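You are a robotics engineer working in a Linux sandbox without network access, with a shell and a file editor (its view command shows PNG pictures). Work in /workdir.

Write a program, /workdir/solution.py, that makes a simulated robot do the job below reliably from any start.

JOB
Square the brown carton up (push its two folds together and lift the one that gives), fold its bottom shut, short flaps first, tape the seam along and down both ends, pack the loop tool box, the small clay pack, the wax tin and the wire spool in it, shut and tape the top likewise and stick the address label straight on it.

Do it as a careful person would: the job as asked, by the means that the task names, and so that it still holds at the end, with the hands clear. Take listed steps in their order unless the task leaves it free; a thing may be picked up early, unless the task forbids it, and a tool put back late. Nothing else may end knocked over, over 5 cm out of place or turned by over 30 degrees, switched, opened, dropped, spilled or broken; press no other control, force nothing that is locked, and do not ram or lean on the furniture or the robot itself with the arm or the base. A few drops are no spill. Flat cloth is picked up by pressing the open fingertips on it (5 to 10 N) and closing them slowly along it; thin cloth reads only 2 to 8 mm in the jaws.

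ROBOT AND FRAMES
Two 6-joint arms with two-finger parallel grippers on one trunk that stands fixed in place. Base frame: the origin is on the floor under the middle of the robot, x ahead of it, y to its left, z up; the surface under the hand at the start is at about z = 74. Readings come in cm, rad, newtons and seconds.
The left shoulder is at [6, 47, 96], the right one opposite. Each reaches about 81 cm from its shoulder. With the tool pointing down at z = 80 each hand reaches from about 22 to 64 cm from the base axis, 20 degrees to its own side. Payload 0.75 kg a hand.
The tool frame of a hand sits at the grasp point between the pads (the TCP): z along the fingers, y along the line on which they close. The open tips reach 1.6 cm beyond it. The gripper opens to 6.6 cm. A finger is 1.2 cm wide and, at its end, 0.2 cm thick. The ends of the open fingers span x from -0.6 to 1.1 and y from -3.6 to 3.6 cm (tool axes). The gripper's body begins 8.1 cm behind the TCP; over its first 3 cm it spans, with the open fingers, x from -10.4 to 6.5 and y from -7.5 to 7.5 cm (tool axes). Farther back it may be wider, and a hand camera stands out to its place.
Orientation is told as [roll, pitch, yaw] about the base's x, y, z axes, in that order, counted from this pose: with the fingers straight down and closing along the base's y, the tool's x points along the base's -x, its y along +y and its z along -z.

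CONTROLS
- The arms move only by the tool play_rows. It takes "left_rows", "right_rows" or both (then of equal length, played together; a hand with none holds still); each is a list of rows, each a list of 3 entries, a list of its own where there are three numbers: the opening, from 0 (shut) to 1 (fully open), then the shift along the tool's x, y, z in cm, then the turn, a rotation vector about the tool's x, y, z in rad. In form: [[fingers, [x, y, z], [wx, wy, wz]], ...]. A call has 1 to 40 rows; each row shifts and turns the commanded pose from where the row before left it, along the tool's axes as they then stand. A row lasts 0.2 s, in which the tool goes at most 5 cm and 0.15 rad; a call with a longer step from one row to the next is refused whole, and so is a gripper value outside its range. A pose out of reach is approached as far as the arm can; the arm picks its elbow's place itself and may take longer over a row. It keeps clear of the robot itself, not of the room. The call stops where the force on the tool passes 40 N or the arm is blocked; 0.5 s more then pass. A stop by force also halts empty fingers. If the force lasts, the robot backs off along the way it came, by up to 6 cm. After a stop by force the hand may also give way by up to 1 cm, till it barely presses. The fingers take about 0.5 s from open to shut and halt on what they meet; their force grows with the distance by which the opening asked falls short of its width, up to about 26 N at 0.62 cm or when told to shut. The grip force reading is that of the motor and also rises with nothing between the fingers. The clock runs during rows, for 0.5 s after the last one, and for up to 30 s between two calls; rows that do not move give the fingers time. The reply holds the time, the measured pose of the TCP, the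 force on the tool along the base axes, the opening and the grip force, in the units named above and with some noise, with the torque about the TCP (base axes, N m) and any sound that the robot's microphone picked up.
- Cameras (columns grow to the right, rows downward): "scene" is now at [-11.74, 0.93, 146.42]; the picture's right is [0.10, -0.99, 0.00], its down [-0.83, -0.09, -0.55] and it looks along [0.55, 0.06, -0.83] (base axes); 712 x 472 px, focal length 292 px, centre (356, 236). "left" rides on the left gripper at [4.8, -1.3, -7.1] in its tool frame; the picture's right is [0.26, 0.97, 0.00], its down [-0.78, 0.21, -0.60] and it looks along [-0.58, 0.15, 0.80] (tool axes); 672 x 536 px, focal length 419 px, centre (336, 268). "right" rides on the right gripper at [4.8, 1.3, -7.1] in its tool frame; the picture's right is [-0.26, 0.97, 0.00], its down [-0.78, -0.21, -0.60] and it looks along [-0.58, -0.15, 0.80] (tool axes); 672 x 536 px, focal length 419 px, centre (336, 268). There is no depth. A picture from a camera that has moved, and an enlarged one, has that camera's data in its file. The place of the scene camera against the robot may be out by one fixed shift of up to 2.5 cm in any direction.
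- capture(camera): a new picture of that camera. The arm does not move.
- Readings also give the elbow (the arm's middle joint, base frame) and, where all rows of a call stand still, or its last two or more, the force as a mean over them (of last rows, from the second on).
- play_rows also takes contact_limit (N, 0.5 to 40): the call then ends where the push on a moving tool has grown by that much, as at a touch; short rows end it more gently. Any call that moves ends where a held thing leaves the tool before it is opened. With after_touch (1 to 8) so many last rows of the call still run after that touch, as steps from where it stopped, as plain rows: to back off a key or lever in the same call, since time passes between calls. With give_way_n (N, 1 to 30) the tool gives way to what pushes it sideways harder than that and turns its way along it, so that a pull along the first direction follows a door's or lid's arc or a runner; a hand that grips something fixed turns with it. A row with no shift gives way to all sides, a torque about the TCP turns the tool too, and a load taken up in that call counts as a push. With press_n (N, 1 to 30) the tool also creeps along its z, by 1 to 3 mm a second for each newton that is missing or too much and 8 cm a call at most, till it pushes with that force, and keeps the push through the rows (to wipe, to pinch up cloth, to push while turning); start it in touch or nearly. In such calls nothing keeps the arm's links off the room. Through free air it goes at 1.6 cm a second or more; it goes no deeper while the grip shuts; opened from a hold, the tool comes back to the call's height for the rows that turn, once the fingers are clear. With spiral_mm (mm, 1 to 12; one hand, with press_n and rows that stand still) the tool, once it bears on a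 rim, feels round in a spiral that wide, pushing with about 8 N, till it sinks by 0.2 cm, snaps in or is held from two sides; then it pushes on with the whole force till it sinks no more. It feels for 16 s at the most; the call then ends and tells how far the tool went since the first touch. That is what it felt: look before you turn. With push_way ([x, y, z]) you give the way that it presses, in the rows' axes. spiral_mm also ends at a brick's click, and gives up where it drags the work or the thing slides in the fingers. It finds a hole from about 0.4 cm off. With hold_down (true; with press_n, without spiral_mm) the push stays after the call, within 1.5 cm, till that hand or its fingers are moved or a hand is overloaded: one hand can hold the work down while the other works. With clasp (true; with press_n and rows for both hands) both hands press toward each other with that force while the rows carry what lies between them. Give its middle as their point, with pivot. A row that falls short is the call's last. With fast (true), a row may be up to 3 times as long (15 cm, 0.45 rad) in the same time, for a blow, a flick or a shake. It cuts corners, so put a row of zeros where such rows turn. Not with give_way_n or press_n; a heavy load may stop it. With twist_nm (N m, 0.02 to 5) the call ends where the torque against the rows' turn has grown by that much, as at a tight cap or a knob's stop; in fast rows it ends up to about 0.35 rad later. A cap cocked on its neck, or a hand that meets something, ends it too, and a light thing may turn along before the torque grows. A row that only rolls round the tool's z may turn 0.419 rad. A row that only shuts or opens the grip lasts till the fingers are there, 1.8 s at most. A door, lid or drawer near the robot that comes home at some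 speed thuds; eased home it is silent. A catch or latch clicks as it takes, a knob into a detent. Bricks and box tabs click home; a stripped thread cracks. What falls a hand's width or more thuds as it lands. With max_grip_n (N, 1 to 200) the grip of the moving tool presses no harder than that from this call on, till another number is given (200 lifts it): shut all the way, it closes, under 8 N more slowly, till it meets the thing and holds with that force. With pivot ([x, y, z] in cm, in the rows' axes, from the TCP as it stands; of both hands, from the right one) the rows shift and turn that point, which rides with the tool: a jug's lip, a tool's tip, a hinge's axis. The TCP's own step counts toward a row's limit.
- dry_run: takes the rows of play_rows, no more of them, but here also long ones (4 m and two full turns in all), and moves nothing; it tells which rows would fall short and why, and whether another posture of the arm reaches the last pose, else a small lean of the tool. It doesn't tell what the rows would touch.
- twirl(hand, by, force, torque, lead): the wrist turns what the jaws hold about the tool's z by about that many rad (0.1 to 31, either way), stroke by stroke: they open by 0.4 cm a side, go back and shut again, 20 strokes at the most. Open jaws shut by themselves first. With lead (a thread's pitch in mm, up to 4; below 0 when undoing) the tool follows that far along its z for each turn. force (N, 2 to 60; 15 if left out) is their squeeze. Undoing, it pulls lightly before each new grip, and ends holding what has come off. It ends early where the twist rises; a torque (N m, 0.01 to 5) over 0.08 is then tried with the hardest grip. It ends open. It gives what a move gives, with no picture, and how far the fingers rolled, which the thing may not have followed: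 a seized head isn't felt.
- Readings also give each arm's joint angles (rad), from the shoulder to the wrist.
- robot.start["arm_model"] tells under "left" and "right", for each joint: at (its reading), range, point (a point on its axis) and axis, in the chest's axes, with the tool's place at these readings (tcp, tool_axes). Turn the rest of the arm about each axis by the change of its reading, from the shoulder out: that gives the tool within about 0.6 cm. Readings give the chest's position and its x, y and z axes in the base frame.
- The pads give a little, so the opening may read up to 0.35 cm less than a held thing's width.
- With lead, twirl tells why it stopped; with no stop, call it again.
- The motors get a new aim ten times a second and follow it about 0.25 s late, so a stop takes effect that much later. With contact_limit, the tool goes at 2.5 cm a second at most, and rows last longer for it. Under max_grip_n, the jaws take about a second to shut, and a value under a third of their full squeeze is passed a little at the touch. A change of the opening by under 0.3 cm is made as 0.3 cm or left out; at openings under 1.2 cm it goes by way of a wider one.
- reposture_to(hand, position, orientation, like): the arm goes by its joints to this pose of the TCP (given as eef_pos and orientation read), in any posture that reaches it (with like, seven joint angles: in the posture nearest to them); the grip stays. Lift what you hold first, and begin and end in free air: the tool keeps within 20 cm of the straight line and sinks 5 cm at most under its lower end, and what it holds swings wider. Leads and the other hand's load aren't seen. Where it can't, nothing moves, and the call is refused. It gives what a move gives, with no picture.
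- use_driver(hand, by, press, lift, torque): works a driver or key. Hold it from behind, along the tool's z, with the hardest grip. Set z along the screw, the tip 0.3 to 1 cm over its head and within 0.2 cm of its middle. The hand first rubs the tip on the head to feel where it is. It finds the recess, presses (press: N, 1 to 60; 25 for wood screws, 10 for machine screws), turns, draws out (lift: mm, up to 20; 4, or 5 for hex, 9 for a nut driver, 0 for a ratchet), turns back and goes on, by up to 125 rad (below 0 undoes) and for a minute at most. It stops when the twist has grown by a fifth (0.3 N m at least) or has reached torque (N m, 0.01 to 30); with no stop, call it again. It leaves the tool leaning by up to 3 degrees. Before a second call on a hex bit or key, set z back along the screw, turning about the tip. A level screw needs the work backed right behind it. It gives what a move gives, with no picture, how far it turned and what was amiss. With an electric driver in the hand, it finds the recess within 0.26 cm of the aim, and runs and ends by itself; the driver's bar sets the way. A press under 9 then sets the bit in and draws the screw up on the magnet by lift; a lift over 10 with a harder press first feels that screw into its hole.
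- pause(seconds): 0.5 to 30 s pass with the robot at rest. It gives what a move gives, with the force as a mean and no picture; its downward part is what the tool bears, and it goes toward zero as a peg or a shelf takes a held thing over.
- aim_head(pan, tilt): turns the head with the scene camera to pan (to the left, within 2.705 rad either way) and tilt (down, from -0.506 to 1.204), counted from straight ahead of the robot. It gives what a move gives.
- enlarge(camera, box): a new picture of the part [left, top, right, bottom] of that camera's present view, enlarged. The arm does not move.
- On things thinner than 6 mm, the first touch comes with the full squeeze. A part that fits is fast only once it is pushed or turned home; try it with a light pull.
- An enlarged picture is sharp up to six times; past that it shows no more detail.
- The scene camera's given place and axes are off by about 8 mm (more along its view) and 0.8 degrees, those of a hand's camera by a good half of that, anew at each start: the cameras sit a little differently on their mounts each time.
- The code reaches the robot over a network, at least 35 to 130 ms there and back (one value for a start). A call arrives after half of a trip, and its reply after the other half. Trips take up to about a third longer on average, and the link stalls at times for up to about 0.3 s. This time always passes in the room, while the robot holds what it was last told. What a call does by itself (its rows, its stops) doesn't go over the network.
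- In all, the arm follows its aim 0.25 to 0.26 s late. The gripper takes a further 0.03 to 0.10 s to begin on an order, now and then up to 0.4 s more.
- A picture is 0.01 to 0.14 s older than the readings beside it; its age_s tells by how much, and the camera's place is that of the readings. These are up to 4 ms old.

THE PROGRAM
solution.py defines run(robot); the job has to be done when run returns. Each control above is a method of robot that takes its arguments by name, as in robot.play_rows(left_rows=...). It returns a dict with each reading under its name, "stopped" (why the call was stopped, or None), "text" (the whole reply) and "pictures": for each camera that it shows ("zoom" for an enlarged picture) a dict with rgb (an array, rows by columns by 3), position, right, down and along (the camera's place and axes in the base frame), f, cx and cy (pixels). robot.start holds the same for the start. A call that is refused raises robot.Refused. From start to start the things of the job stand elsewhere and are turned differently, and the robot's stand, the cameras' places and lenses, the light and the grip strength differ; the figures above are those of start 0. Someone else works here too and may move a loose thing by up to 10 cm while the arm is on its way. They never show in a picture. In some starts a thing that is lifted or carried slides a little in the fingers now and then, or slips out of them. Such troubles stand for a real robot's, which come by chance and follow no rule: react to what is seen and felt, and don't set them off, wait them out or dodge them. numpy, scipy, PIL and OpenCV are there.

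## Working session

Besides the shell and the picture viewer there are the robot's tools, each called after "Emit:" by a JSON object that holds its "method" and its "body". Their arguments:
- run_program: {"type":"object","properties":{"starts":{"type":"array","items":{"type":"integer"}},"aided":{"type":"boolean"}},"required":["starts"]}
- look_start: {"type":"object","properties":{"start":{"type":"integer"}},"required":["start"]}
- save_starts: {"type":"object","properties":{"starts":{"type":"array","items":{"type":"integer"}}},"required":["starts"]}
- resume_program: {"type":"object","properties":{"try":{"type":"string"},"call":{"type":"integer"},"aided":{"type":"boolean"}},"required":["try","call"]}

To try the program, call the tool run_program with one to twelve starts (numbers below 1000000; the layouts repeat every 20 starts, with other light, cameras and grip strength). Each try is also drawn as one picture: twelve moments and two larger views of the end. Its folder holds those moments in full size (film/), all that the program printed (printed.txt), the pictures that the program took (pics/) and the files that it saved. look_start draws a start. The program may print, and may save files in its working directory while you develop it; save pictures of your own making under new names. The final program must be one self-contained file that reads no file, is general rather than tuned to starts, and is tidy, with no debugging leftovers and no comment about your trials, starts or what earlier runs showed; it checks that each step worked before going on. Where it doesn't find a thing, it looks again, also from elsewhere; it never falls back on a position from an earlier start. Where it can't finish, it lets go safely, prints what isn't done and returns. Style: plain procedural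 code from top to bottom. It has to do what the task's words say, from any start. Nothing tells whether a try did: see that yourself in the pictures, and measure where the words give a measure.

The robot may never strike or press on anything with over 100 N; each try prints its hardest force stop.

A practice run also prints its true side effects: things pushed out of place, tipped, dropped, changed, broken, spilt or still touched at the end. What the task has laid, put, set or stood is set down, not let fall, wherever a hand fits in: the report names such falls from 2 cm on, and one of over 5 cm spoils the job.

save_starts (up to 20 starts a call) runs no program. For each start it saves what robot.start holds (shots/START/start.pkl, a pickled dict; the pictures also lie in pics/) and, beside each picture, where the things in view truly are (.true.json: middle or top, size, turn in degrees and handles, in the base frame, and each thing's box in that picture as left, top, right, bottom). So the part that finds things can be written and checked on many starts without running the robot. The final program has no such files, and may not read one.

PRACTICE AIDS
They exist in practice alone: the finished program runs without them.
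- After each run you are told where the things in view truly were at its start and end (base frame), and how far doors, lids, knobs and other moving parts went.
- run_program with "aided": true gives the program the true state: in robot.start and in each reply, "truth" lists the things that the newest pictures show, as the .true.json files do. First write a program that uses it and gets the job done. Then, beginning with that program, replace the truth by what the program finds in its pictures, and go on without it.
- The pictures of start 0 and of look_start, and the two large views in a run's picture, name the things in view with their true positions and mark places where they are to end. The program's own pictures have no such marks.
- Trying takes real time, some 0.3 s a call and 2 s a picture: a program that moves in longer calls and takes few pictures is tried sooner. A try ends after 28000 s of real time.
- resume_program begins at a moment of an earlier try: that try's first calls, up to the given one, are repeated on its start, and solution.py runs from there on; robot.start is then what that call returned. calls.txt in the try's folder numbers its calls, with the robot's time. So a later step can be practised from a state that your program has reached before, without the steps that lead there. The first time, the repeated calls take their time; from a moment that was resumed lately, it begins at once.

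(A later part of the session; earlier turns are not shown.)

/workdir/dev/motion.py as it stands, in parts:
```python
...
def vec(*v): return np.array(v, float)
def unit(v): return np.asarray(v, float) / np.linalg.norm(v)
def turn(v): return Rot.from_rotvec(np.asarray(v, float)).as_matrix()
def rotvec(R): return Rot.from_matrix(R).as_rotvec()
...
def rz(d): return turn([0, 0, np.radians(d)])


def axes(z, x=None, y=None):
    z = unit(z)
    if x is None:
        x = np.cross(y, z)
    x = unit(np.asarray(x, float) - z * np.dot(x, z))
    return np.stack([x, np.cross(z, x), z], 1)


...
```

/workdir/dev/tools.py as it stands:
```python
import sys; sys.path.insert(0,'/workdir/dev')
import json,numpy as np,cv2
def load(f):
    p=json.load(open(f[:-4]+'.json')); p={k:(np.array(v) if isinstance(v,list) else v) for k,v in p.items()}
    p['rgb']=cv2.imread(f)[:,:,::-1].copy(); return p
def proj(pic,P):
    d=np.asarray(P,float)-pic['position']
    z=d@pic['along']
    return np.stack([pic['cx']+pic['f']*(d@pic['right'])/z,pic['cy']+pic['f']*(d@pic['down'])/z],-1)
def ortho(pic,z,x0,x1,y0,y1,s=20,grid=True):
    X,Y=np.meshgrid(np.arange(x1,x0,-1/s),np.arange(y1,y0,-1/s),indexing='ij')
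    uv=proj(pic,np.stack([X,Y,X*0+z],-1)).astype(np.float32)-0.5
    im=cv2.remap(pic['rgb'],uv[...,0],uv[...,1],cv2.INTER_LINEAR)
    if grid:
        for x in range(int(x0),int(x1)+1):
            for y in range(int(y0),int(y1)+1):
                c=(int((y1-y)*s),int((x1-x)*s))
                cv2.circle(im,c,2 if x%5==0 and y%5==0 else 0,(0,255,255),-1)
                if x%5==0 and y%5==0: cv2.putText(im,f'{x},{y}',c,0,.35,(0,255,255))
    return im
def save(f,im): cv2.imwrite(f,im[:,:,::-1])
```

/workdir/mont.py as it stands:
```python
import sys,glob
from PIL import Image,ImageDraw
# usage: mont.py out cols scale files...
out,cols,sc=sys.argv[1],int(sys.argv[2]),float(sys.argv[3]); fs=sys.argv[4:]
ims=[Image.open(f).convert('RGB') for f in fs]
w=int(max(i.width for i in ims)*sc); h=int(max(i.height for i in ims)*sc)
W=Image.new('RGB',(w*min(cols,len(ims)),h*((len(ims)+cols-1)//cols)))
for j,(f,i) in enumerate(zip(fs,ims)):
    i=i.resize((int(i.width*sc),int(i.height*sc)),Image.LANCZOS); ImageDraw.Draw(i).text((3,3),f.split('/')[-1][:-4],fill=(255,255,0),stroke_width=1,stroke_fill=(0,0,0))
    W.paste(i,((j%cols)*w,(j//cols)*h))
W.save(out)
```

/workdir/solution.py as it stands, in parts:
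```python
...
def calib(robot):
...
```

View /workdir/v/a.png

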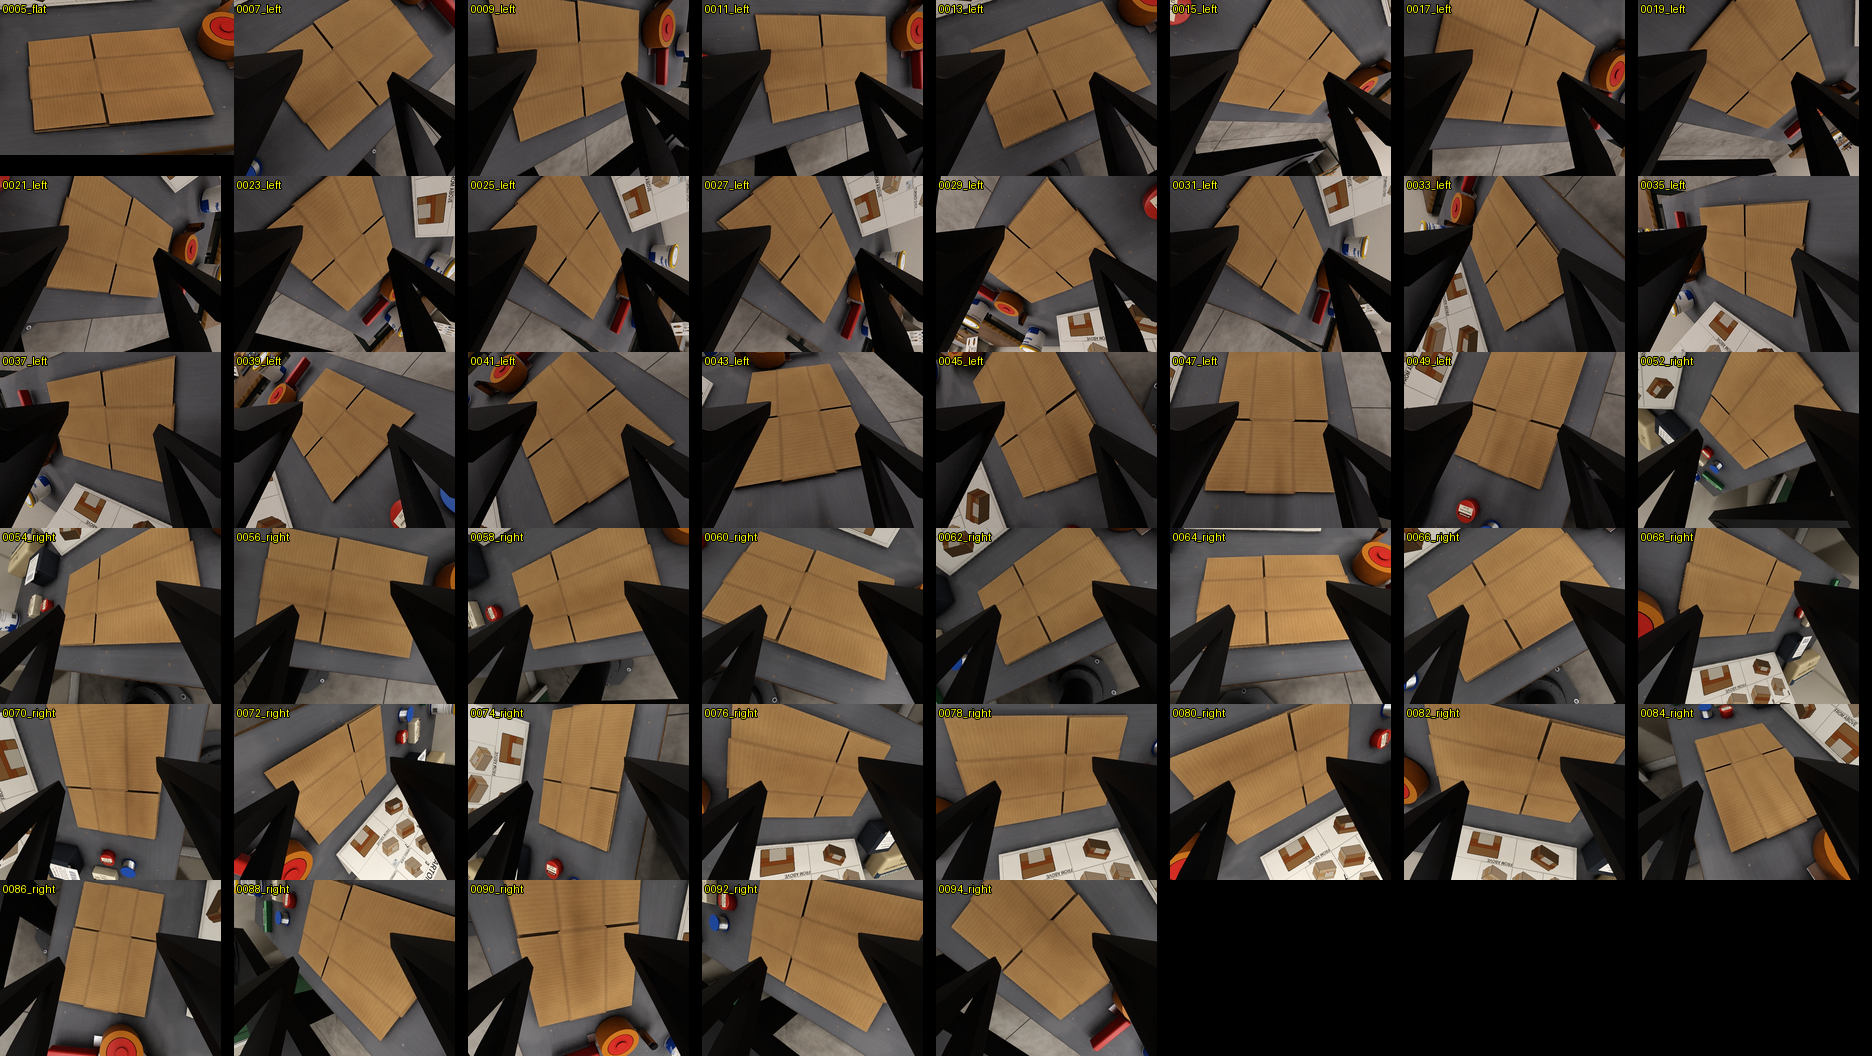

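View /workdir/v/b.png

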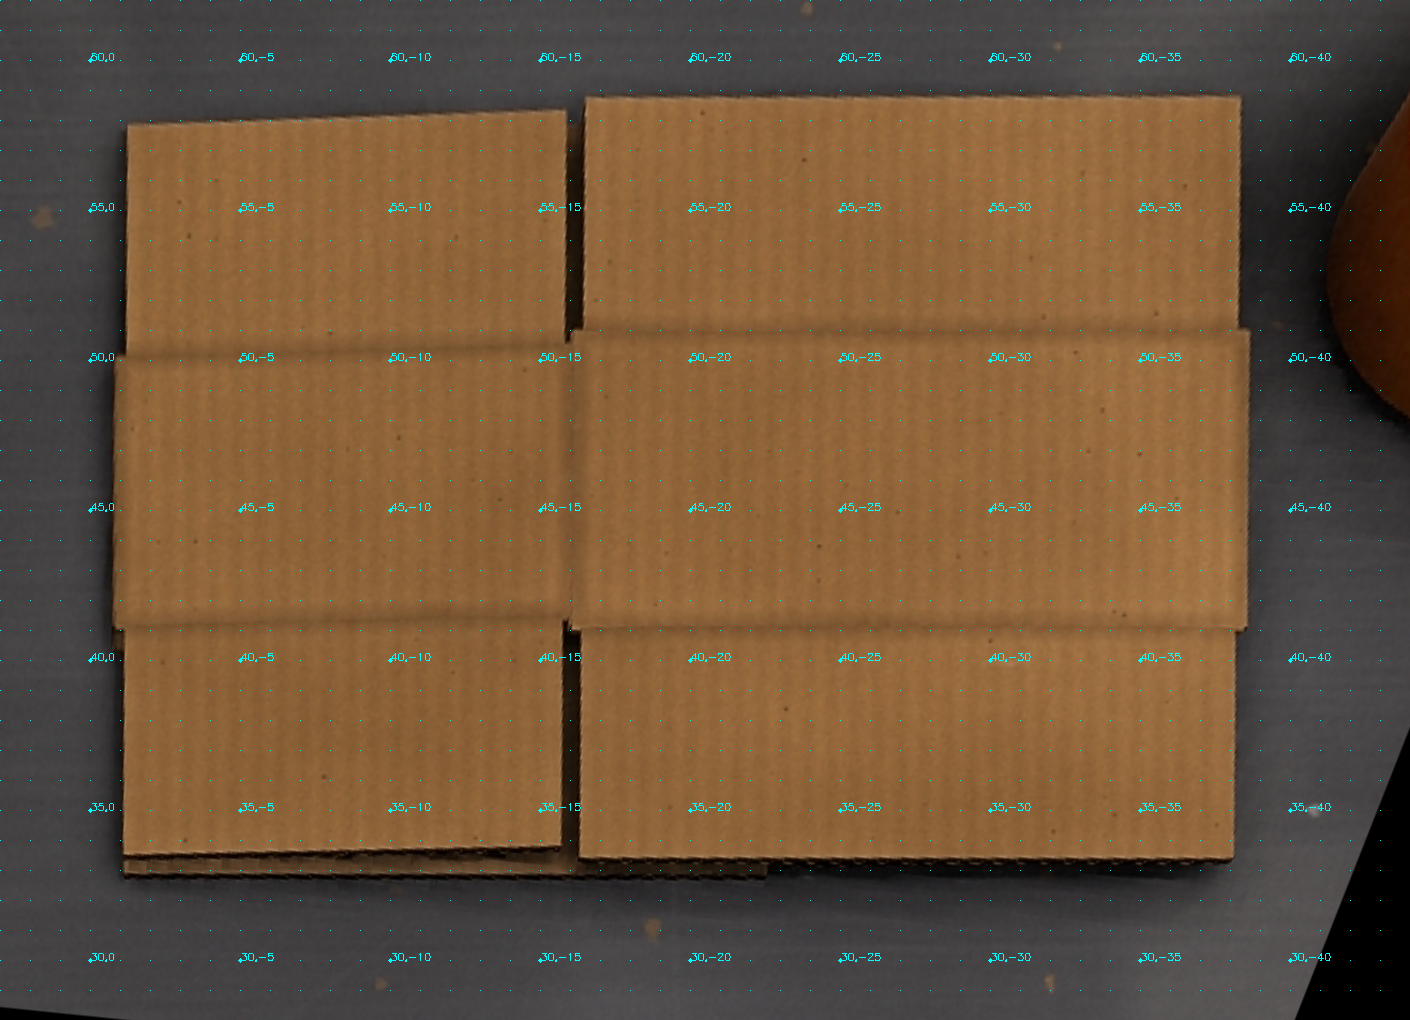

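```bash
cd /workdir; cat > dev/fitflat.py <<'EOF'
import sys; sys.path.insert(0,'/workdir/dev')
from motion import *
from tools import load,save
import pickle,glob
from scipy.ndimage import map_coordinates
from scipy.optimize import least_squares
np.set_printoptions(precision=2,suppress=True,linewidth=200)
def flat_edges(g):
    hl,hs,fl,fs,ins=g
    zl=lambda x:.7+(x+11)*.035
    E=[]
    for s in (1,-1):
        a,b=4+ins,26-ins
        E+=[((a,s*hl,1.22),(a,s*(hl+fl),1.22),(1,0,0)),((b,s*hl,1.22),(b,s*(hl+fl),1.22),(-1,0,0)),((a,s*(hl+fl),1.22),(b,s*(hl+fl),1.22),(0,-s,0))]
        a,b=-11+ins,4-ins
        E+=[((a,s*hs,zl(a)),(a,s*(hs+fs),zl(a)),(1,0,0)),((b,s*hs,zl(b)),(b,s*(hs+fs),zl(b)),(-1,0,0)),((a,s*(hs+fs),zl(a)),(b,s*(hs+fs),zl(b)),(0,-s,0))]
    return np.array(E,float)
G0=np.array([4.8,4.4,7.5,7.5,.3]); NS=[6,6,18,6,6,12]*2
def samples(g):
    P=[];D=[];I=[]
    for (a,b,i),n in zip(flat_edges(g),NS):
        for t in (np.arange(n)+1)/(n+1): P.append(a+(b-a)*t); D.append(unit(b-a)); I.append(i)
    return np.array(P),np.array(D),np.array(I)
def campose(pic): return pic['position'],axes(pic['along'],x=pic['right'])
def pr(pic,c,R,P):
    d=(P-c)@R; return np.stack([pic['cx']+pic['f']*d[:,0]/d[:,2],pic['cy']+pic['f']*d[:,1]/d[:,2]],1)
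def fitcam(pic,O,Q,g=G0):
    P,D,I=samples(g); P=O+P@Q.T; D=D@Q.T; I=I@Q.T
    im=pic['rgb'].astype(np.float32); ch=im[...,0]-im[...,2]; c0,R0=campose(pic); x=np.zeros(6)
    cam=lambda x:(c0+x[:3],turn(x[3:]/30)@R0)
    for rng in (45,30,15,8,4,3,3):
        c,R=cam(x); u=pr(pic,c,R,P); t=pr(pic,c,R,P+.1*D)-u; nn=np.stack([-t[:,1],t[:,0]],1); nn/=np.linalg.norm(nn,axis=1)[:,None]
        nn*=-np.sign(((pr(pic,c,R,P+.1*I)-u)*nn).sum(1))[:,None]
        s=np.arange(-rng-2,rng+2.01,.25); pts=u[:,None]+s[None,:,None]*nn[:,None]
        v=map_coordinates(ch,[pts[...,1]-.5,pts[...,0]-.5],order=1,cval=np.nan)
        gr=np.nan_to_num(v[:,:-8]-v[:,8:])*(1-.3*np.abs(s[4:-4])/rng); k=gr.argmax(1); w=gr.max(1)>20
        idx=np.clip(k[:,None]+np.arange(-4,5),0,gr.shape[1]-1); ww=np.maximum(np.take_along_axis(gr,idx,1)-.5*gr.max(1)[:,None],0)+1e-9
        m=u+nn*((s[4:-4][idx]*ww).sum(1)/ww.sum(1))[:,None]
        f=lambda x:np.r_[((pr(pic,*cam(x),P)-m)*nn).sum(1)[w],x*(1 if rng>10 else .05)]
        x=least_squares(f,x,loss='cauchy',f_scale=max(.3,rng/8)).x
    r=f(x)[:-6]
    return cam(x),(m,nn,w),r
if __name__=='__main__':
  for run in sys.argv[1:]:
    out,T=pickle.load(open(f'{run}/calib.pkl','rb')); O=vec(45.1,-12.6,74); Q=rz(-91)
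    pics=[load(glob.glob(f'{run}/s/{o[1]:04d}_*.png')[0]) for o in out]
    g=G0.copy()
    for it in range(3):
        fits=[fitcam(p,O,Q,g) for p in pics]
        def res(g):
            P=O+samples(g)[0]@Q.T; rs=[]
            for p,((c,R),(m,nn,w),r) in zip(pics,fits):
                f=lambda x:((pr(p,c+x[:3],turn(x[3:]/30)@R,P)-m)*nn).sum(1)[w][np.abs(r)<1.2]
                J=np.stack([(f(np.eye(6)[i]*1e-3)-f(np.zeros(6)))/1e-3 for i in range(6)],1); e=f(np.zeros(6))
                rs.append(e-J@np.linalg.lstsq(J,e,rcond=None)[0])
            return np.concatenate(rs)
        g=least_squares(res,g,loss='cauchy',f_scale=.3).x; print(g,np.std(res(g)))
    data=[]
    for o,p,((c,R),_,r) in zip(out,pics,fits):
        c0,R0=campose(p); tp,tR=o[3]; dR=R@R0.T; tcp=c+dR@(tp-c0)
        if len(sys.argv)==2: print(o[0][0],(np.abs(r)<1).sum(),'%.2f'%np.median(np.abs(r)),'dcam',c-c0,'dtcp',tcp-tp,'rot',np.degrees(rotvec(dR)).round(1),'tool',np.degrees(tR.T@rotvec(dR)).round(1),o[2])
        data.append((o[0],o[2],o[3],o[4],(c0,R0),(c,R),(np.abs(r)<1).sum()))
    pickle.dump(data,open(f'{run}/poses.pkl','wb'))
EOF
python3 dev/fitflat.py runs/014_start3 | awk 'NR<=3 || NR%2==0'; python3 dev/fitflat.py runs/014_start23 runs/014_start3 | head -3
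```

```text
[4.8  2.94 7.59 9.06 0.27] 0.2177763413192044
[ 5.9  -2.98  6.52 15.03  0.27] 0.21560282057131427
[-27.74 -84.13  40.16  96.18   0.27] 0.21557870486048292
l 68 0.12 dcam [ 0.41 -0.39 -0.67] dtcp [ 0.54  0.27 -0.89] rot [ 4.6 -1.9 -3. ] tool [ 0.9 -2.5  5.2] [ 1.    0.56  1.25 -0.09  0.48 -2.87]
l 79 0.14 dcam [ 0.16 -0.18 -0.4 ] dtcp [ 0.33  0.48 -0.72] rot [ 4.5 -2.1 -2.1] tool [ 2.9 -0.2  4.6] [ 0.96  0.59  1.05 -0.14  0.86 -2.35]
l 83 0.15 dcam [-0.13 -0.06 -0.48] dtcp [-0.34  0.47 -1.  ] rot [ 4.1 -1.4 -3.2] tool [3.4 1.  4. ] [ 0.7   0.72  1.05  0.36  0.92 -2.14]
l 76 0.05 dcam [ 0.29  0.06 -0.13] dtcp [ 0.05  0.57 -0.68] rot [ 4.5 -1.6 -3.5] tool [2.8 1.9 4.9] [ 0.85  0.66  1.22  0.12  0.75 -1.68]
l 66 0.07 dcam [0.5  0.19 0.18] dtcp [ 0.49  0.61 -0.27] rot [ 4.6 -2.6 -2.6] tool [0.7 2.9 5.1] [ 1.07  0.49  1.37 -0.39  0.81 -1.01]
l 83 0.08 dcam [0.14 0.09 0.47] dtcp [0.41 0.36 0.41] rot [ 3.7 -4.  -1.6] tool [-2.   3.2  4.3] [ 1.39  0.66  1.25 -0.93  1.11 -0.54]
l 75 0.05 dcam [0.54 0.05 0.44] dtcp [0.65 0.22 0.29] rot [ 3.4 -4.1 -2.5] tool [-2.   2.   5.2] [ 1.31  0.48  1.7  -1.18  0.76 -0.25]
l 86 0.25 dcam [ 0.46  0.29 -0.68] dtcp [ 0.03  0.33 -0.93] rot [ 2.9 -1.  -5.2] tool [-3.2  3.9  3.3] [ 0.67  0.54  1.41  0.96  1.1  -0.06]
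l 76 0.10 dcam [-0.25 -0.25 -0.61] dtcp [-0.58 -0.05 -0.82] rot [ 2.4 -1.4 -4.9] tool [-5.   1.6  2.2] [0.5  0.73 1.28 1.29 1.3  0.34]
l 63 0.04 dcam [-0.54 -0.6  -0.35] dtcp [-0.84 -0.34 -0.53] rot [ 1.8 -1.7 -5.3] tool [-5.1 -0.6  2.8] [0.55 0.76 1.47 1.65 1.06 0.68]
l 54 0.07 dcam [-0.6  -0.7  -0.71] dtcp [-0.6  -0.24 -0.9 ] rot [ 3.2 -2.  -4.8] tool [-3.6 -2.5  4.3] [0.75 0.66 1.29 1.19 0.7  1.4 ]
r 80 0.08 dcam [-0.13  0.01 -0.73] dtcp [-0.02  0.05 -0.69] rot [ 0.4  0.9 -1.9] tool [-0.5  0.2  2.1] [ 0.03 -0.14  2.14  0.51  0.77 -2.8 ]
r 80 0.07 dcam [ 0.43 -0.08 -0.5 ] dtcp [ 0.39  0.03 -0.51] rot [ 0.7  0.1 -1.8] tool [-0.4 -0.3  1.9] [ 0.88  0.05  1.89 -0.6   0.85 -2.42]
r 80 0.05 dcam [ 0.51  0.01 -0.3 ] dtcp [ 0.41  0.11 -0.35] rot [ 1.3  0.7 -1.2] tool [-0.1 -0.5  1.8] [ 1.18 -0.04  2.44 -1.55  0.78 -1.41]
r 74 0.09 dcam [-0.12 -0.18 -1.32] dtcp [ 0.07 -0.05 -1.24] rot [ 1.5 -1.6 -1.1] tool [-0.6  1.2  2. ] [ 1.37  0.15  2.14 -1.21  1.21 -1.3 ]
r 75 0.07 dcam [-0.57  0.52 -0.52] dtcp [-0.44  0.35 -0.61] rot [-0.6  0.8 -2.2] tool [ 0.2 -0.4  2.4] [-0.11  0.15  1.76  0.49  1.58 -0.91]
r 97 0.10 dcam [-0.16  0.66 -0.42] dtcp [-0.16  0.48 -0.53] rot [-0.1  1.2 -1.9] tool [ 0.2 -0.5  2.2] [-0.21 -0.28  2.44  0.84  1.25 -0.59]
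r 64 0.05 dcam [-0.36  0.42 -0.6 ] dtcp [-0.25  0.24 -0.64] rot [-0.3  0.3 -2.3] tool [ 0.2 -0.4  2.3] [ 0.27  0.04  1.89  0.35  1.3  -0.46]
r 79 0.05 dcam [-0.09  0.56 -0.54] dtcp [-0.07  0.36 -0.58] rot [-0.   0.4 -2.2] tool [ 0.1 -0.6  2.1] [ 0.42 -0.13  2.19  0.47  0.92  0.14]
r 71 0.11 dcam [ 0.21  0.54 -0.39] dtcp [ 0.06  0.51 -0.45] rot [ 0.1  1.9 -1.3] tool [-0.3 -0.8  2.1] [-0.4  -0.07  2.48  1.33  1.29  0.48]
r 88 0.05 dcam [ 0.05  0.19 -0.74] dtcp [-0.    0.23 -0.68] rot [-0.4  1.6 -1.5] tool [-0.7 -0.3  2.1] [-0.1   0.37  1.76  1.    1.15  1.97]
r 70 0.06 dcam [ 0.14  0.01 -0.72] dtcp [ 0.1   0.08 -0.67] rot [-0.1  1.1 -1.9] tool [-0.7 -0.2  2.1] [0.15 0.13 1.92 0.72 0.83 2.35]
[2.97 5.66 9.41 6.33 0.29] 0.22905740538682917
[-3.37  2.38 15.77  9.65  0.28] 0.25314994177946837
[-68.93 -26.44  81.34  38.47   0.28] 0.27781862841253196
```

```bash
cd /workdir && ls && ls runs dev && cat dev/motion.py
```

```text
dev
mont.py
pics
resume.txt
runs
see.sh
shots
solution.py
start0
v
dev:
__pycache__
base0.py
dbg.py
exp_gun1.py
exp_sq1.py
fitflat.py
kin.py
lib0.py
motion.py
tools.py

runs:
002_start1
003_start0
004_start0
005_start0
006_start0
007_start0
008_start0
009_start0
010_start0
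011_start0
012_start0
013_start3
014_start23
014_start3
import re
import numpy as np
import cv2
from scipy.spatial.transform import Rotation as Rot

HANDS = ('left', 'right')
DOWN = np.diag([-1.0, 1.0, -1.0])
UP = np.array([0.0, 0.0, 1.0])
SHOULDER = {'left': np.array([6.0, 47.0, 96.0]), 'right': np.array([6.0, -47.0, 96.0])}
SIGN = {'left': -1, 'right': 1}
Q_LOW = np.array([-3.054, -1.815, 0.035, -3.054, -1.8326, -3.054])
Q_HIGH = np.array([3.054, 1.2217, 3.1067, 3.054, 2.199, 3.054])
HAND_LENGTH = 19.97
S = {}


class Failure(Exception):
    pass


def vec(*v): return np.array(v, float)
def unit(v): return np.asarray(v, float) / np.linalg.norm(v)
def turn(v): return Rot.from_rotvec(np.asarray(v, float)).as_matrix()
def rotvec(R): return Rot.from_matrix(R).as_rotvec()
def rx(d): return turn([np.radians(d), 0, 0])
def ry(d): return turn([0, np.radians(d), 0])
def rz(d): return turn([0, 0, np.radians(d)])


def axes(z, x=None, y=None):
    z = unit(z)
    if x is None:
        x = np.cross(y, z)
    x = unit(np.asarray(x, float) - z * np.dot(x, z))
    return np.stack([x, np.cross(z, x), z], 1)


def fk(hand, q):
    s = SIGN[hand]
    d = np.degrees(q)
    A = rz(s * d[0]) @ ry(d[1])
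    B = A @ ry(d[2])
    R = B @ rz(s * d[3]) @ ry(d[4]) @ rz(s * d[5])
    return SHOULDER[hand] + A @ vec(6, 0, 30) + B[:, 2] * 30 + R[:, 2] * HAND_LENGTH, R


def ik(hand, p, R):
    s = SIGN[hand]
    w = np.asarray(p) - R[:, 2] * HAND_LENGTH - SHOULDER[hand]
    upper, offset = np.hypot(6, 30), np.arctan2(6, 30)
    c = (w @ w - upper ** 2 - 900) / (60 * upper)
    if abs(c) > 1:
        return []
    bend = np.arccos(c)
    q0 = np.arctan2(w[1], w[0])
    q1 = np.arctan2(np.hypot(w[0], w[1]), w[2]) - np.arctan2(30 * np.sin(bend), upper + 30 * c) - offset
    q2 = bend + offset
    M = (turn([0, 0, q0]) @ turn([0, q1 + q2, 0])).T @ R
    out = []
    for k in (1, -1):
        q = vec(s * q0, q1, q2, s * np.arctan2(k * M[1, 2], k * M[0, 2]), k * np.arccos(np.clip(M[2, 2], -1, 1)),
                s * np.arctan2(k * M[2, 1], -k * M[2, 0]))
        if (q >= Q_LOW).all() and (q <= Q_HIGH).all():
            out.append(q)
    return out


def note(reply):
    for key, value in reply.items():
        if key != 'pictures':
            S['read'][key] = value
    return reply


def pose(hand):
    r = S['read']
    return np.array(r[hand + '_eef_pos']), Rot.from_euler('xyz', r[hand + '_orientation']).as_matrix() @ DOWN


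def joints(hand): return np.delete(S['read'][hand + '_joint angles'], 2)
def width(hand): return S['read'][hand + '_width']
def force(hand): return np.array(S['read'][hand + '_contact_force'])


def begin(robot):
    S.clear()
    S['read'] = {}
    note(robot.start)
    S['aim'] = {h: pose(h) for h in HANDS}
    S['grip'] = {h: 1.0 for h in HANDS}


def swing(robot, hand, p, R, like=None):
    args = {} if like is None else {'like': np.insert(like, 2, 0).tolist()}
    angles = Rot.from_matrix(R @ DOWN).as_euler('xyz')
    reply = note(robot.reposture_to(hand=hand, position=np.asarray(p, float).tolist(), orientation=angles.tolist(), **args))
    S['aim'][hand] = pose(hand) if reply['stopped'] else (np.array(p, float), R)
    return reply


def line(a, b, step=3.0, angle=0.12, count=None):
    w = rotvec(a[1].T @ b[1])
    if count is None:
        count = int(max(1, np.ceil(np.linalg.norm(b[0] - a[0]) / step), np.ceil(np.linalg.norm(w) / angle)))
    return [(a[0] + (b[0] - a[0]) * t, a[1] @ turn(w * t)) for t in np.arange(1, count + 1) / count]


def play(robot, paths, **options):
    """Plays lists of commanded poses, one row each, and keeps track of where the command ends."""
    count = max(len(p) for p in paths.values())
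    paths = {h: list(p) + [p[-1]] * (count - len(p)) for h, p in paths.items()}
    for first in range(0, count, 40):
        rows, trail = {}, {}
        for h, path in paths.items():
            trail[h] = [S['aim'][h]] + path[first:first + 40]
            rows[h + '_rows'] = [[float(S['grip'][h]), (a[1].T @ (b[0] - a[0])).tolist(), rotvec(a[1].T @ b[1]).tolist()]
                                 for a, b in zip(trail[h], trail[h][1:])]
        reply = note(robot.play_rows(**rows, **options))
        why = reply['stopped']
        for h in paths:
            S['aim'][h] = trail[h][-1]
            if why:
                row = re.search(r'row (\d+)', why)
                if row and "row's line" in why:
                    a, b = trail[h][int(row[1]) - 1:int(row[1]) + 1]
                    d = b[0] - a[0]
                    t = (pose(h)[0] - a[0]) @ d / max(d @ d, 1e-9)
                    S['aim'][h] = (a[0] + t * d, a[1] @ turn(rotvec(a[1].T @ b[1]) * np.clip(t, 0, 1)))
                else:
                    S['aim'][h] = pose(h)
        if why:
            break
    return reply


def move(robot, hand, p=None, R=None, step=3.0, angle=0.12, **options):
    a = S['aim'][hand]
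    b = (a[0] if p is None else np.array(p, float), a[1] if R is None else R)
    return play(robot, {hand: line(a, b, step, angle)}, **options)


def shift(robot, hand, d, **options):
    return move(robot, hand, S['aim'][hand][0] + np.asarray(d, float), **options)


def grip(robot, hand, opening, rows=2, **options):
    S['grip'][hand] = opening
    return play(robot, {hand: [S['aim'][hand]] * rows}, **options)


def settle(robot, hand, p, R, times=2):
    for _ in range(times):
        q, Q = pose(hand)
        a = S['aim'][hand]
        move(robot, hand, a[0] + 0.8 * (p - q), turn(0.8 * rotvec(R @ Q.T)) @ a[1])


def project(pic, P):
    d = np.asarray(P, float) - pic['position']
    z = d @ pic['along']
    return np.stack([pic['cx'] + pic['f'] * (d @ pic['right']) / z, pic['cy'] + pic['f'] * (d @ pic['down']) / z], -1)
```

```bash
cd /workdir && cat dev/dbg.py && cat see.sh && cat solution.py && cat dev/fitflat.py && cat dev/tools.py
```

```text
import pickle,json,os,sys,traceback
import numpy as np
from motion import *
np.set_printoptions(precision=2,suppress=True,linewidth=200)
class Counter:
    def __init__(s,robot,n=0): s._r=robot; s.n=n; s.start=robot.start; s.Refused=robot.Refused
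    def __getattr__(s,name):
        f=getattr(s._r,name)
        def g(**k):
            s.n+=1
            r=f(**k)
            if 'truth' in r: T.clear(); T.update({t['name']:t for t in r['truth']})
            if r.get('stopped'): log(f'  [{s.n}] STOP',r['stopped'][:150])
            extra=[l for l in r['text'].split('\n') if l and not l.startswith(('left_','right_','time_s','chest','head pan','right joints','left joints','stopped','stops so','taken')) and 'times; it has' not in l]
            if extra and name!='dry_run': log(f'  [{s.n}] TEXT',extra)
            return r
        return g
T={}
_log=[None]
def log(*a):
    if _log[0] is None: _log[0]=open('log.txt','w')
    print(*a,file=_log[0],flush=True)
def st(tag,*hands):
    for h in hands or HANDS:
        p,R=pose(h); a=S['aim'][h]
        log(tag,h[0],'p',p,'e',p-a[0],'er',np.degrees(rotvec(R@a[1].T)).round(1),'F',force(h),'T',np.array(S['read'][h+'_wrist_torque']),'w',width(h),'q',joints(h))
def snap(robot,tag,P=None,h=25,cam='scene'):
    if cam=='scene' and P is not None:
        if 'scenepic' not in S: S['scenepic']={k:v for k,v in robot.capture(camera='scene')['pictures']['scene'].items() if k!='rgb'}
        pic=S['scenepic']; u,v=project(pic,P); r=h*pic['f']/((np.array(P)-pic['position'])@pic['along'])
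        p=robot.enlarge(camera='scene',box=[int(max(0,u-r*1.5)),int(max(0,v-r)),int(min(712,u+r*1.5)),int(min(472,v+r))])['pictures']['zoom']
    else: p=robot.capture(camera=cam)['pictures'][cam]
    os.makedirs('s',exist_ok=True)
    cv2.imwrite(f's/{robot.n:04d}_{tag}.png',p['rgb'][:,:,::-1])
    json.dump({k:(v.tolist() if hasattr(v,'tolist') else v) for k,v in p.items() if k!='rgb'},open(f's/{robot.n:04d}_{tag}.json','w'))
    return p
def angles(tag):
    d={''.join(w[0] for w in n[13:].replace(' flap','').split()):t['now'] for n,t in T.items() if 'now' in t}
    c=T.get('brown carton inside')
    log(tag,' '.join(f'{k}={d[k]:.0f}' for k in sorted(d,key=lambda k:k[::-1])), (c['top'],c['yaw']) if c else '')
def drive(robot,stages):
    resumed=robot.start.get('time_s',1)!=0
    if resumed:
        src,name=open('/workdir/resume.txt').read().split()[:2]
        n,state,t=pickle.load(open(f'/workdir/runs/{src}/ck_{name}.pkl','rb'))
        robot=Counter(robot,n); S.clear(); S.update(state); T.update(t)
        names=[s.__name__ for s in stages]
        stages=stages[names.index(name)+1:]
    else:
        robot=Counter(robot); begin(robot); T.update({t['name']:t for t in robot.start.get('truth',[])})
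    try:
        for s in stages:
            log('==',s.__name__,robot.n,S['read']['time_s'])
            s(robot)
            pickle.dump((robot.n,S,T),open(f'ck_{s.__name__}.pkl','wb'))
            log('== done',s.__name__,'call',robot.n)
    except Exception:
        log(traceback.format_exc()); print('EXC',traceback.format_exc()[-300:])
#!/bin/bash
# see.sh [cols] [scale] [glob] : log + montage of newest run
d=$(ls -d /workdir/runs/* | sort -V | tail -1); echo $d; cat $d/log.txt | cut -c1-260 | tail -${TAIL:-70}
python3 /workdir/mont.py /workdir/v/a.png ${1:-3} ${2:-0.7} $d/s/${3:-*}.png
import sys; sys.path.insert(0,'/workdir/dev')
from dbg import *
CAM={'left':(np.array([4.8,-1.3,-7.1]),np.array([[.26,.97,0],[-.78,.21,-.6],[-.58,.15,.8]]).T),'right':(np.array([4.8,1.3,-7.1]),np.array([[-.26,.97,0],[-.78,-.21,-.6],[-.58,-.15,.8]]).T)}
PARK={'right':[25,-55,110],'left':[25,55,110]}
def park(robot):
    for h in HANDS: swing(robot,h,PARK[h],DOWN)
    note(robot.aim_head(pan=-0.1,tilt=0.85))
def calib(robot):
    c=T['brown carton inside']; a=np.radians(c['yaw']); e=vec(np.cos(a),np.sin(a),0); n=np.cross(UP,e)
    C=np.array(c['top'])+4.2*n+7.5*e; C[2]=75
    snap(robot,'flat',C,17)
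    rng=np.random.default_rng(1); out=[]
    for h in HANDS:
        cp,Rc=CAM[h]; u,_,vt=np.linalg.svd(Rc); Rc=u@vt
        poses=[]
        while len(poses)<22:
            d=unit([rng.uniform(-.6,.8),rng.uniform(-.3,1.2)*SIGN[h],-1]); dist=rng.uniform(30,42)
            R=axes(d,x=[0.3,1,.1])@rz(rng.uniform(0,360))@Rc.T@turn(Rc[:,0]*-0.15)
            p=C-d*dist-R@cp
            for q in ik(h,p,R)[:1]:
                if p[2]>92 and p[0]<58 and p[0]>20 and min((q-Q_LOW).min(),(Q_HIGH-q).min())>.15 and q[2]>.45 and q[4]<1.75 and abs(q[3])<2.: poses.append((q[5],p,R,q))
        for _,p,R,q in sorted(poses,key=lambda t:t[0]):
            try: swing(robot,h,p,R,q)
            except robot.Refused: continue
            snap(robot,h,cam=h); out.append((h,robot.n,joints(h),pose(h),(p,R),force(h)))
        swing(robot,h,PARK[h],DOWN)
    pickle.dump((out,T),open('calib.pkl','wb'))
def run(robot): drive(robot,[park,calib])
import sys; sys.path.insert(0,'/workdir/dev')
from motion import *
from tools import load,save
import pickle,glob
from scipy.ndimage import map_coordinates
from scipy.optimize import least_squares
np.set_printoptions(precision=2,suppress=True,linewidth=200)
def flat_edges(g):
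    hl,hs,fl,fs,ins=g
    zl=lambda x:.7+(x+11)*.035
    E=[]
    for s in (1,-1):
        a,b=4+ins,26-ins
        E+=[((a,s*hl,1.22),(a,s*(hl+fl),1.22),(1,0,0)),((b,s*hl,1.22),(b,s*(hl+fl),1.22),(-1,0,0)),((a,s*(hl+fl),1.22),(b,s*(hl+fl),1.22),(0,-s,0))]
        a,b=-11+ins,4-ins
        E+=[((a,s*hs,zl(a)),(a,s*(hs+fs),zl(a)),(1,0,0)),((b,s*hs,zl(b)),(b,s*(hs+fs),zl(b)),(-1,0,0)),((a,s*(hs+fs),zl(a)),(b,s*(hs+fs),zl(b)),(0,-s,0))]
    return np.array(E,float)
G0=np.array([4.8,4.4,7.5,7.5,.3]); NS=[6,6,18,6,6,12]*2
def samples(g):
    P=[];D=[];I=[]
    for (a,b,i),n in zip(flat_edges(g),NS):
        for t in (np.arange(n)+1)/(n+1): P.append(a+(b-a)*t); D.append(unit(b-a)); I.append(i)
    return np.array(P),np.array(D),np.array(I)
def campose(pic): return pic['position'],axes(pic['along'],x=pic['right'])
def pr(pic,c,R,P):
    d=(P-c)@R; return np.stack([pic['cx']+pic['f']*d[:,0]/d[:,2],pic['cy']+pic['f']*d[:,1]/d[:,2]],1)
def fitcam(pic,O,Q,g=G0):
    P,D,I=samples(g); P=O+P@Q.T; D=D@Q.T; I=I@Q.T
    im=pic['rgb'].astype(np.float32); ch=im[...,0]-im[...,2]; c0,R0=campose(pic); x=np.zeros(6)
    cam=lambda x:(c0+x[:3],turn(x[3:]/30)@R0)
    for rng in (45,30,15,8,4,3,3):
        c,R=cam(x); u=pr(pic,c,R,P); t=pr(pic,c,R,P+.1*D)-u; nn=np.stack([-t[:,1],t[:,0]],1); nn/=np.linalg.norm(nn,axis=1)[:,None]
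        nn*=-np.sign(((pr(pic,c,R,P+.1*I)-u)*nn).sum(1))[:,None]
        s=np.arange(-rng-2,rng+2.01,.25); pts=u[:,None]+s[None,:,None]*nn[:,None]
        v=map_coordinates(ch,[pts[...,1]-.5,pts[...,0]-.5],order=1,cval=np.nan)
        gr=np.nan_to_num(v[:,:-8]-v[:,8:])*(1-.3*np.abs(s[4:-4])/rng); k=gr.argmax(1); w=gr.max(1)>20
        idx=np.clip(k[:,None]+np.arange(-4,5),0,gr.shape[1]-1); ww=np.maximum(np.take_along_axis(gr,idx,1)-.5*gr.max(1)[:,None],0)+1e-9
        m=u+nn*((s[4:-4][idx]*ww).sum(1)/ww.sum(1))[:,None]
        f=lambda x:np.r_[((pr(pic,*cam(x),P)-m)*nn).sum(1)[w],x*(1 if rng>10 else .05)]
        x=least_squares(f,x,loss='cauchy',f_scale=max(.3,rng/8)).x
    r=f(x)[:-6]
    return cam(x),(m,nn,w),r
if __name__=='__main__':
  for run in sys.argv[1:]:
    out,T=pickle.load(open(f'{run}/calib.pkl','rb')); O=vec(45.1,-12.6,74); Q=rz(-91)
    pics=[load(glob.glob(f'{run}/s/{o[1]:04d}_*.png')[0]) for o in out]
    g=G0.copy()
    for it in range(3):
        fits=[fitcam(p,O,Q,g) for p in pics]
        def res(g):
            P=O+samples(g)[0]@Q.T; rs=[]
            for p,((c,R),(m,nn,w),r) in zip(pics,fits):
                f=lambda x:((pr(p,c+x[:3],turn(x[3:]/30)@R,P)-m)*nn).sum(1)[w][np.abs(r)<1.2]
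                J=np.stack([(f(np.eye(6)[i]*1e-3)-f(np.zeros(6)))/1e-3 for i in range(6)],1); e=f(np.zeros(6))
                rs.append(e-J@np.linalg.lstsq(J,e,rcond=None)[0])
            return np.concatenate(rs)
        g=least_squares(res,g,loss='cauchy',f_scale=.3).x; print(g,np.std(res(g)))
    data=[]
    for o,p,((c,R),_,r) in zip(out,pics,fits):
        c0,R0=campose(p); tp,tR=o[3]; dR=R@R0.T; tcp=c+dR@(tp-c0)
        if len(sys.argv)==2: print(o[0][0],(np.abs(r)<1).sum(),'%.2f'%np.median(np.abs(r)),'dcam',c-c0,'dtcp',tcp-tp,'rot',np.degrees(rotvec(dR)).round(1),'tool',np.degrees(tR.T@rotvec(dR)).round(1),o[2])
        data.append((o[0],o[2],o[3],o[4],(c0,R0),(c,R),(np.abs(r)<1).sum()))
    pickle.dump(data,open(f'{run}/poses.pkl','wb'))
import sys; sys.path.insert(0,'/workdir/dev')
import json,numpy as np,cv2
def load(f):
    p=json.load(open(f[:-4]+'.json')); p={k:(np.array(v) if isinstance(v,list) else v) for k,v in p.items()}
    p['rgb']=cv2.imread(f)[:,:,::-1].copy(); return p
def proj(pic,P):
    d=np.asarray(P,float)-pic['position']
    z=d@pic['along']
    return np.stack([pic['cx']+pic['f']*(d@pic['right'])/z,pic['cy']+pic['f']*(d@pic['down'])/z],-1)
def ortho(pic,z,x0,x1,y0,y1,s=20,grid=True):
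    X,Y=np.meshgrid(np.arange(x1,x0,-1/s),np.arange(y1,y0,-1/s),indexing='ij')
    uv=proj(pic,np.stack([X,Y,X*0+z],-1)).astype(np.float32)-0.5
    im=cv2.remap(pic['rgb'],uv[...,0],uv[...,1],cv2.INTER_LINEAR)
    if grid:
        for x in range(int(x0),int(x1)+1):
            for y in range(int(y0),int(y1)+1):
                c=(int((y1-y)*s),int((x1-x)*s))
                cv2.circle(im,c,2 if x%5==0 and y%5==0 else 0,(0,255,255),-1)
                if x%5==0 and y%5==0: cv2.putText(im,f'{x},{y}',c,0,.35,(0,255,255))
    return im
def save(f,im): cv2.imwrite(f,im[:,:,::-1])
```

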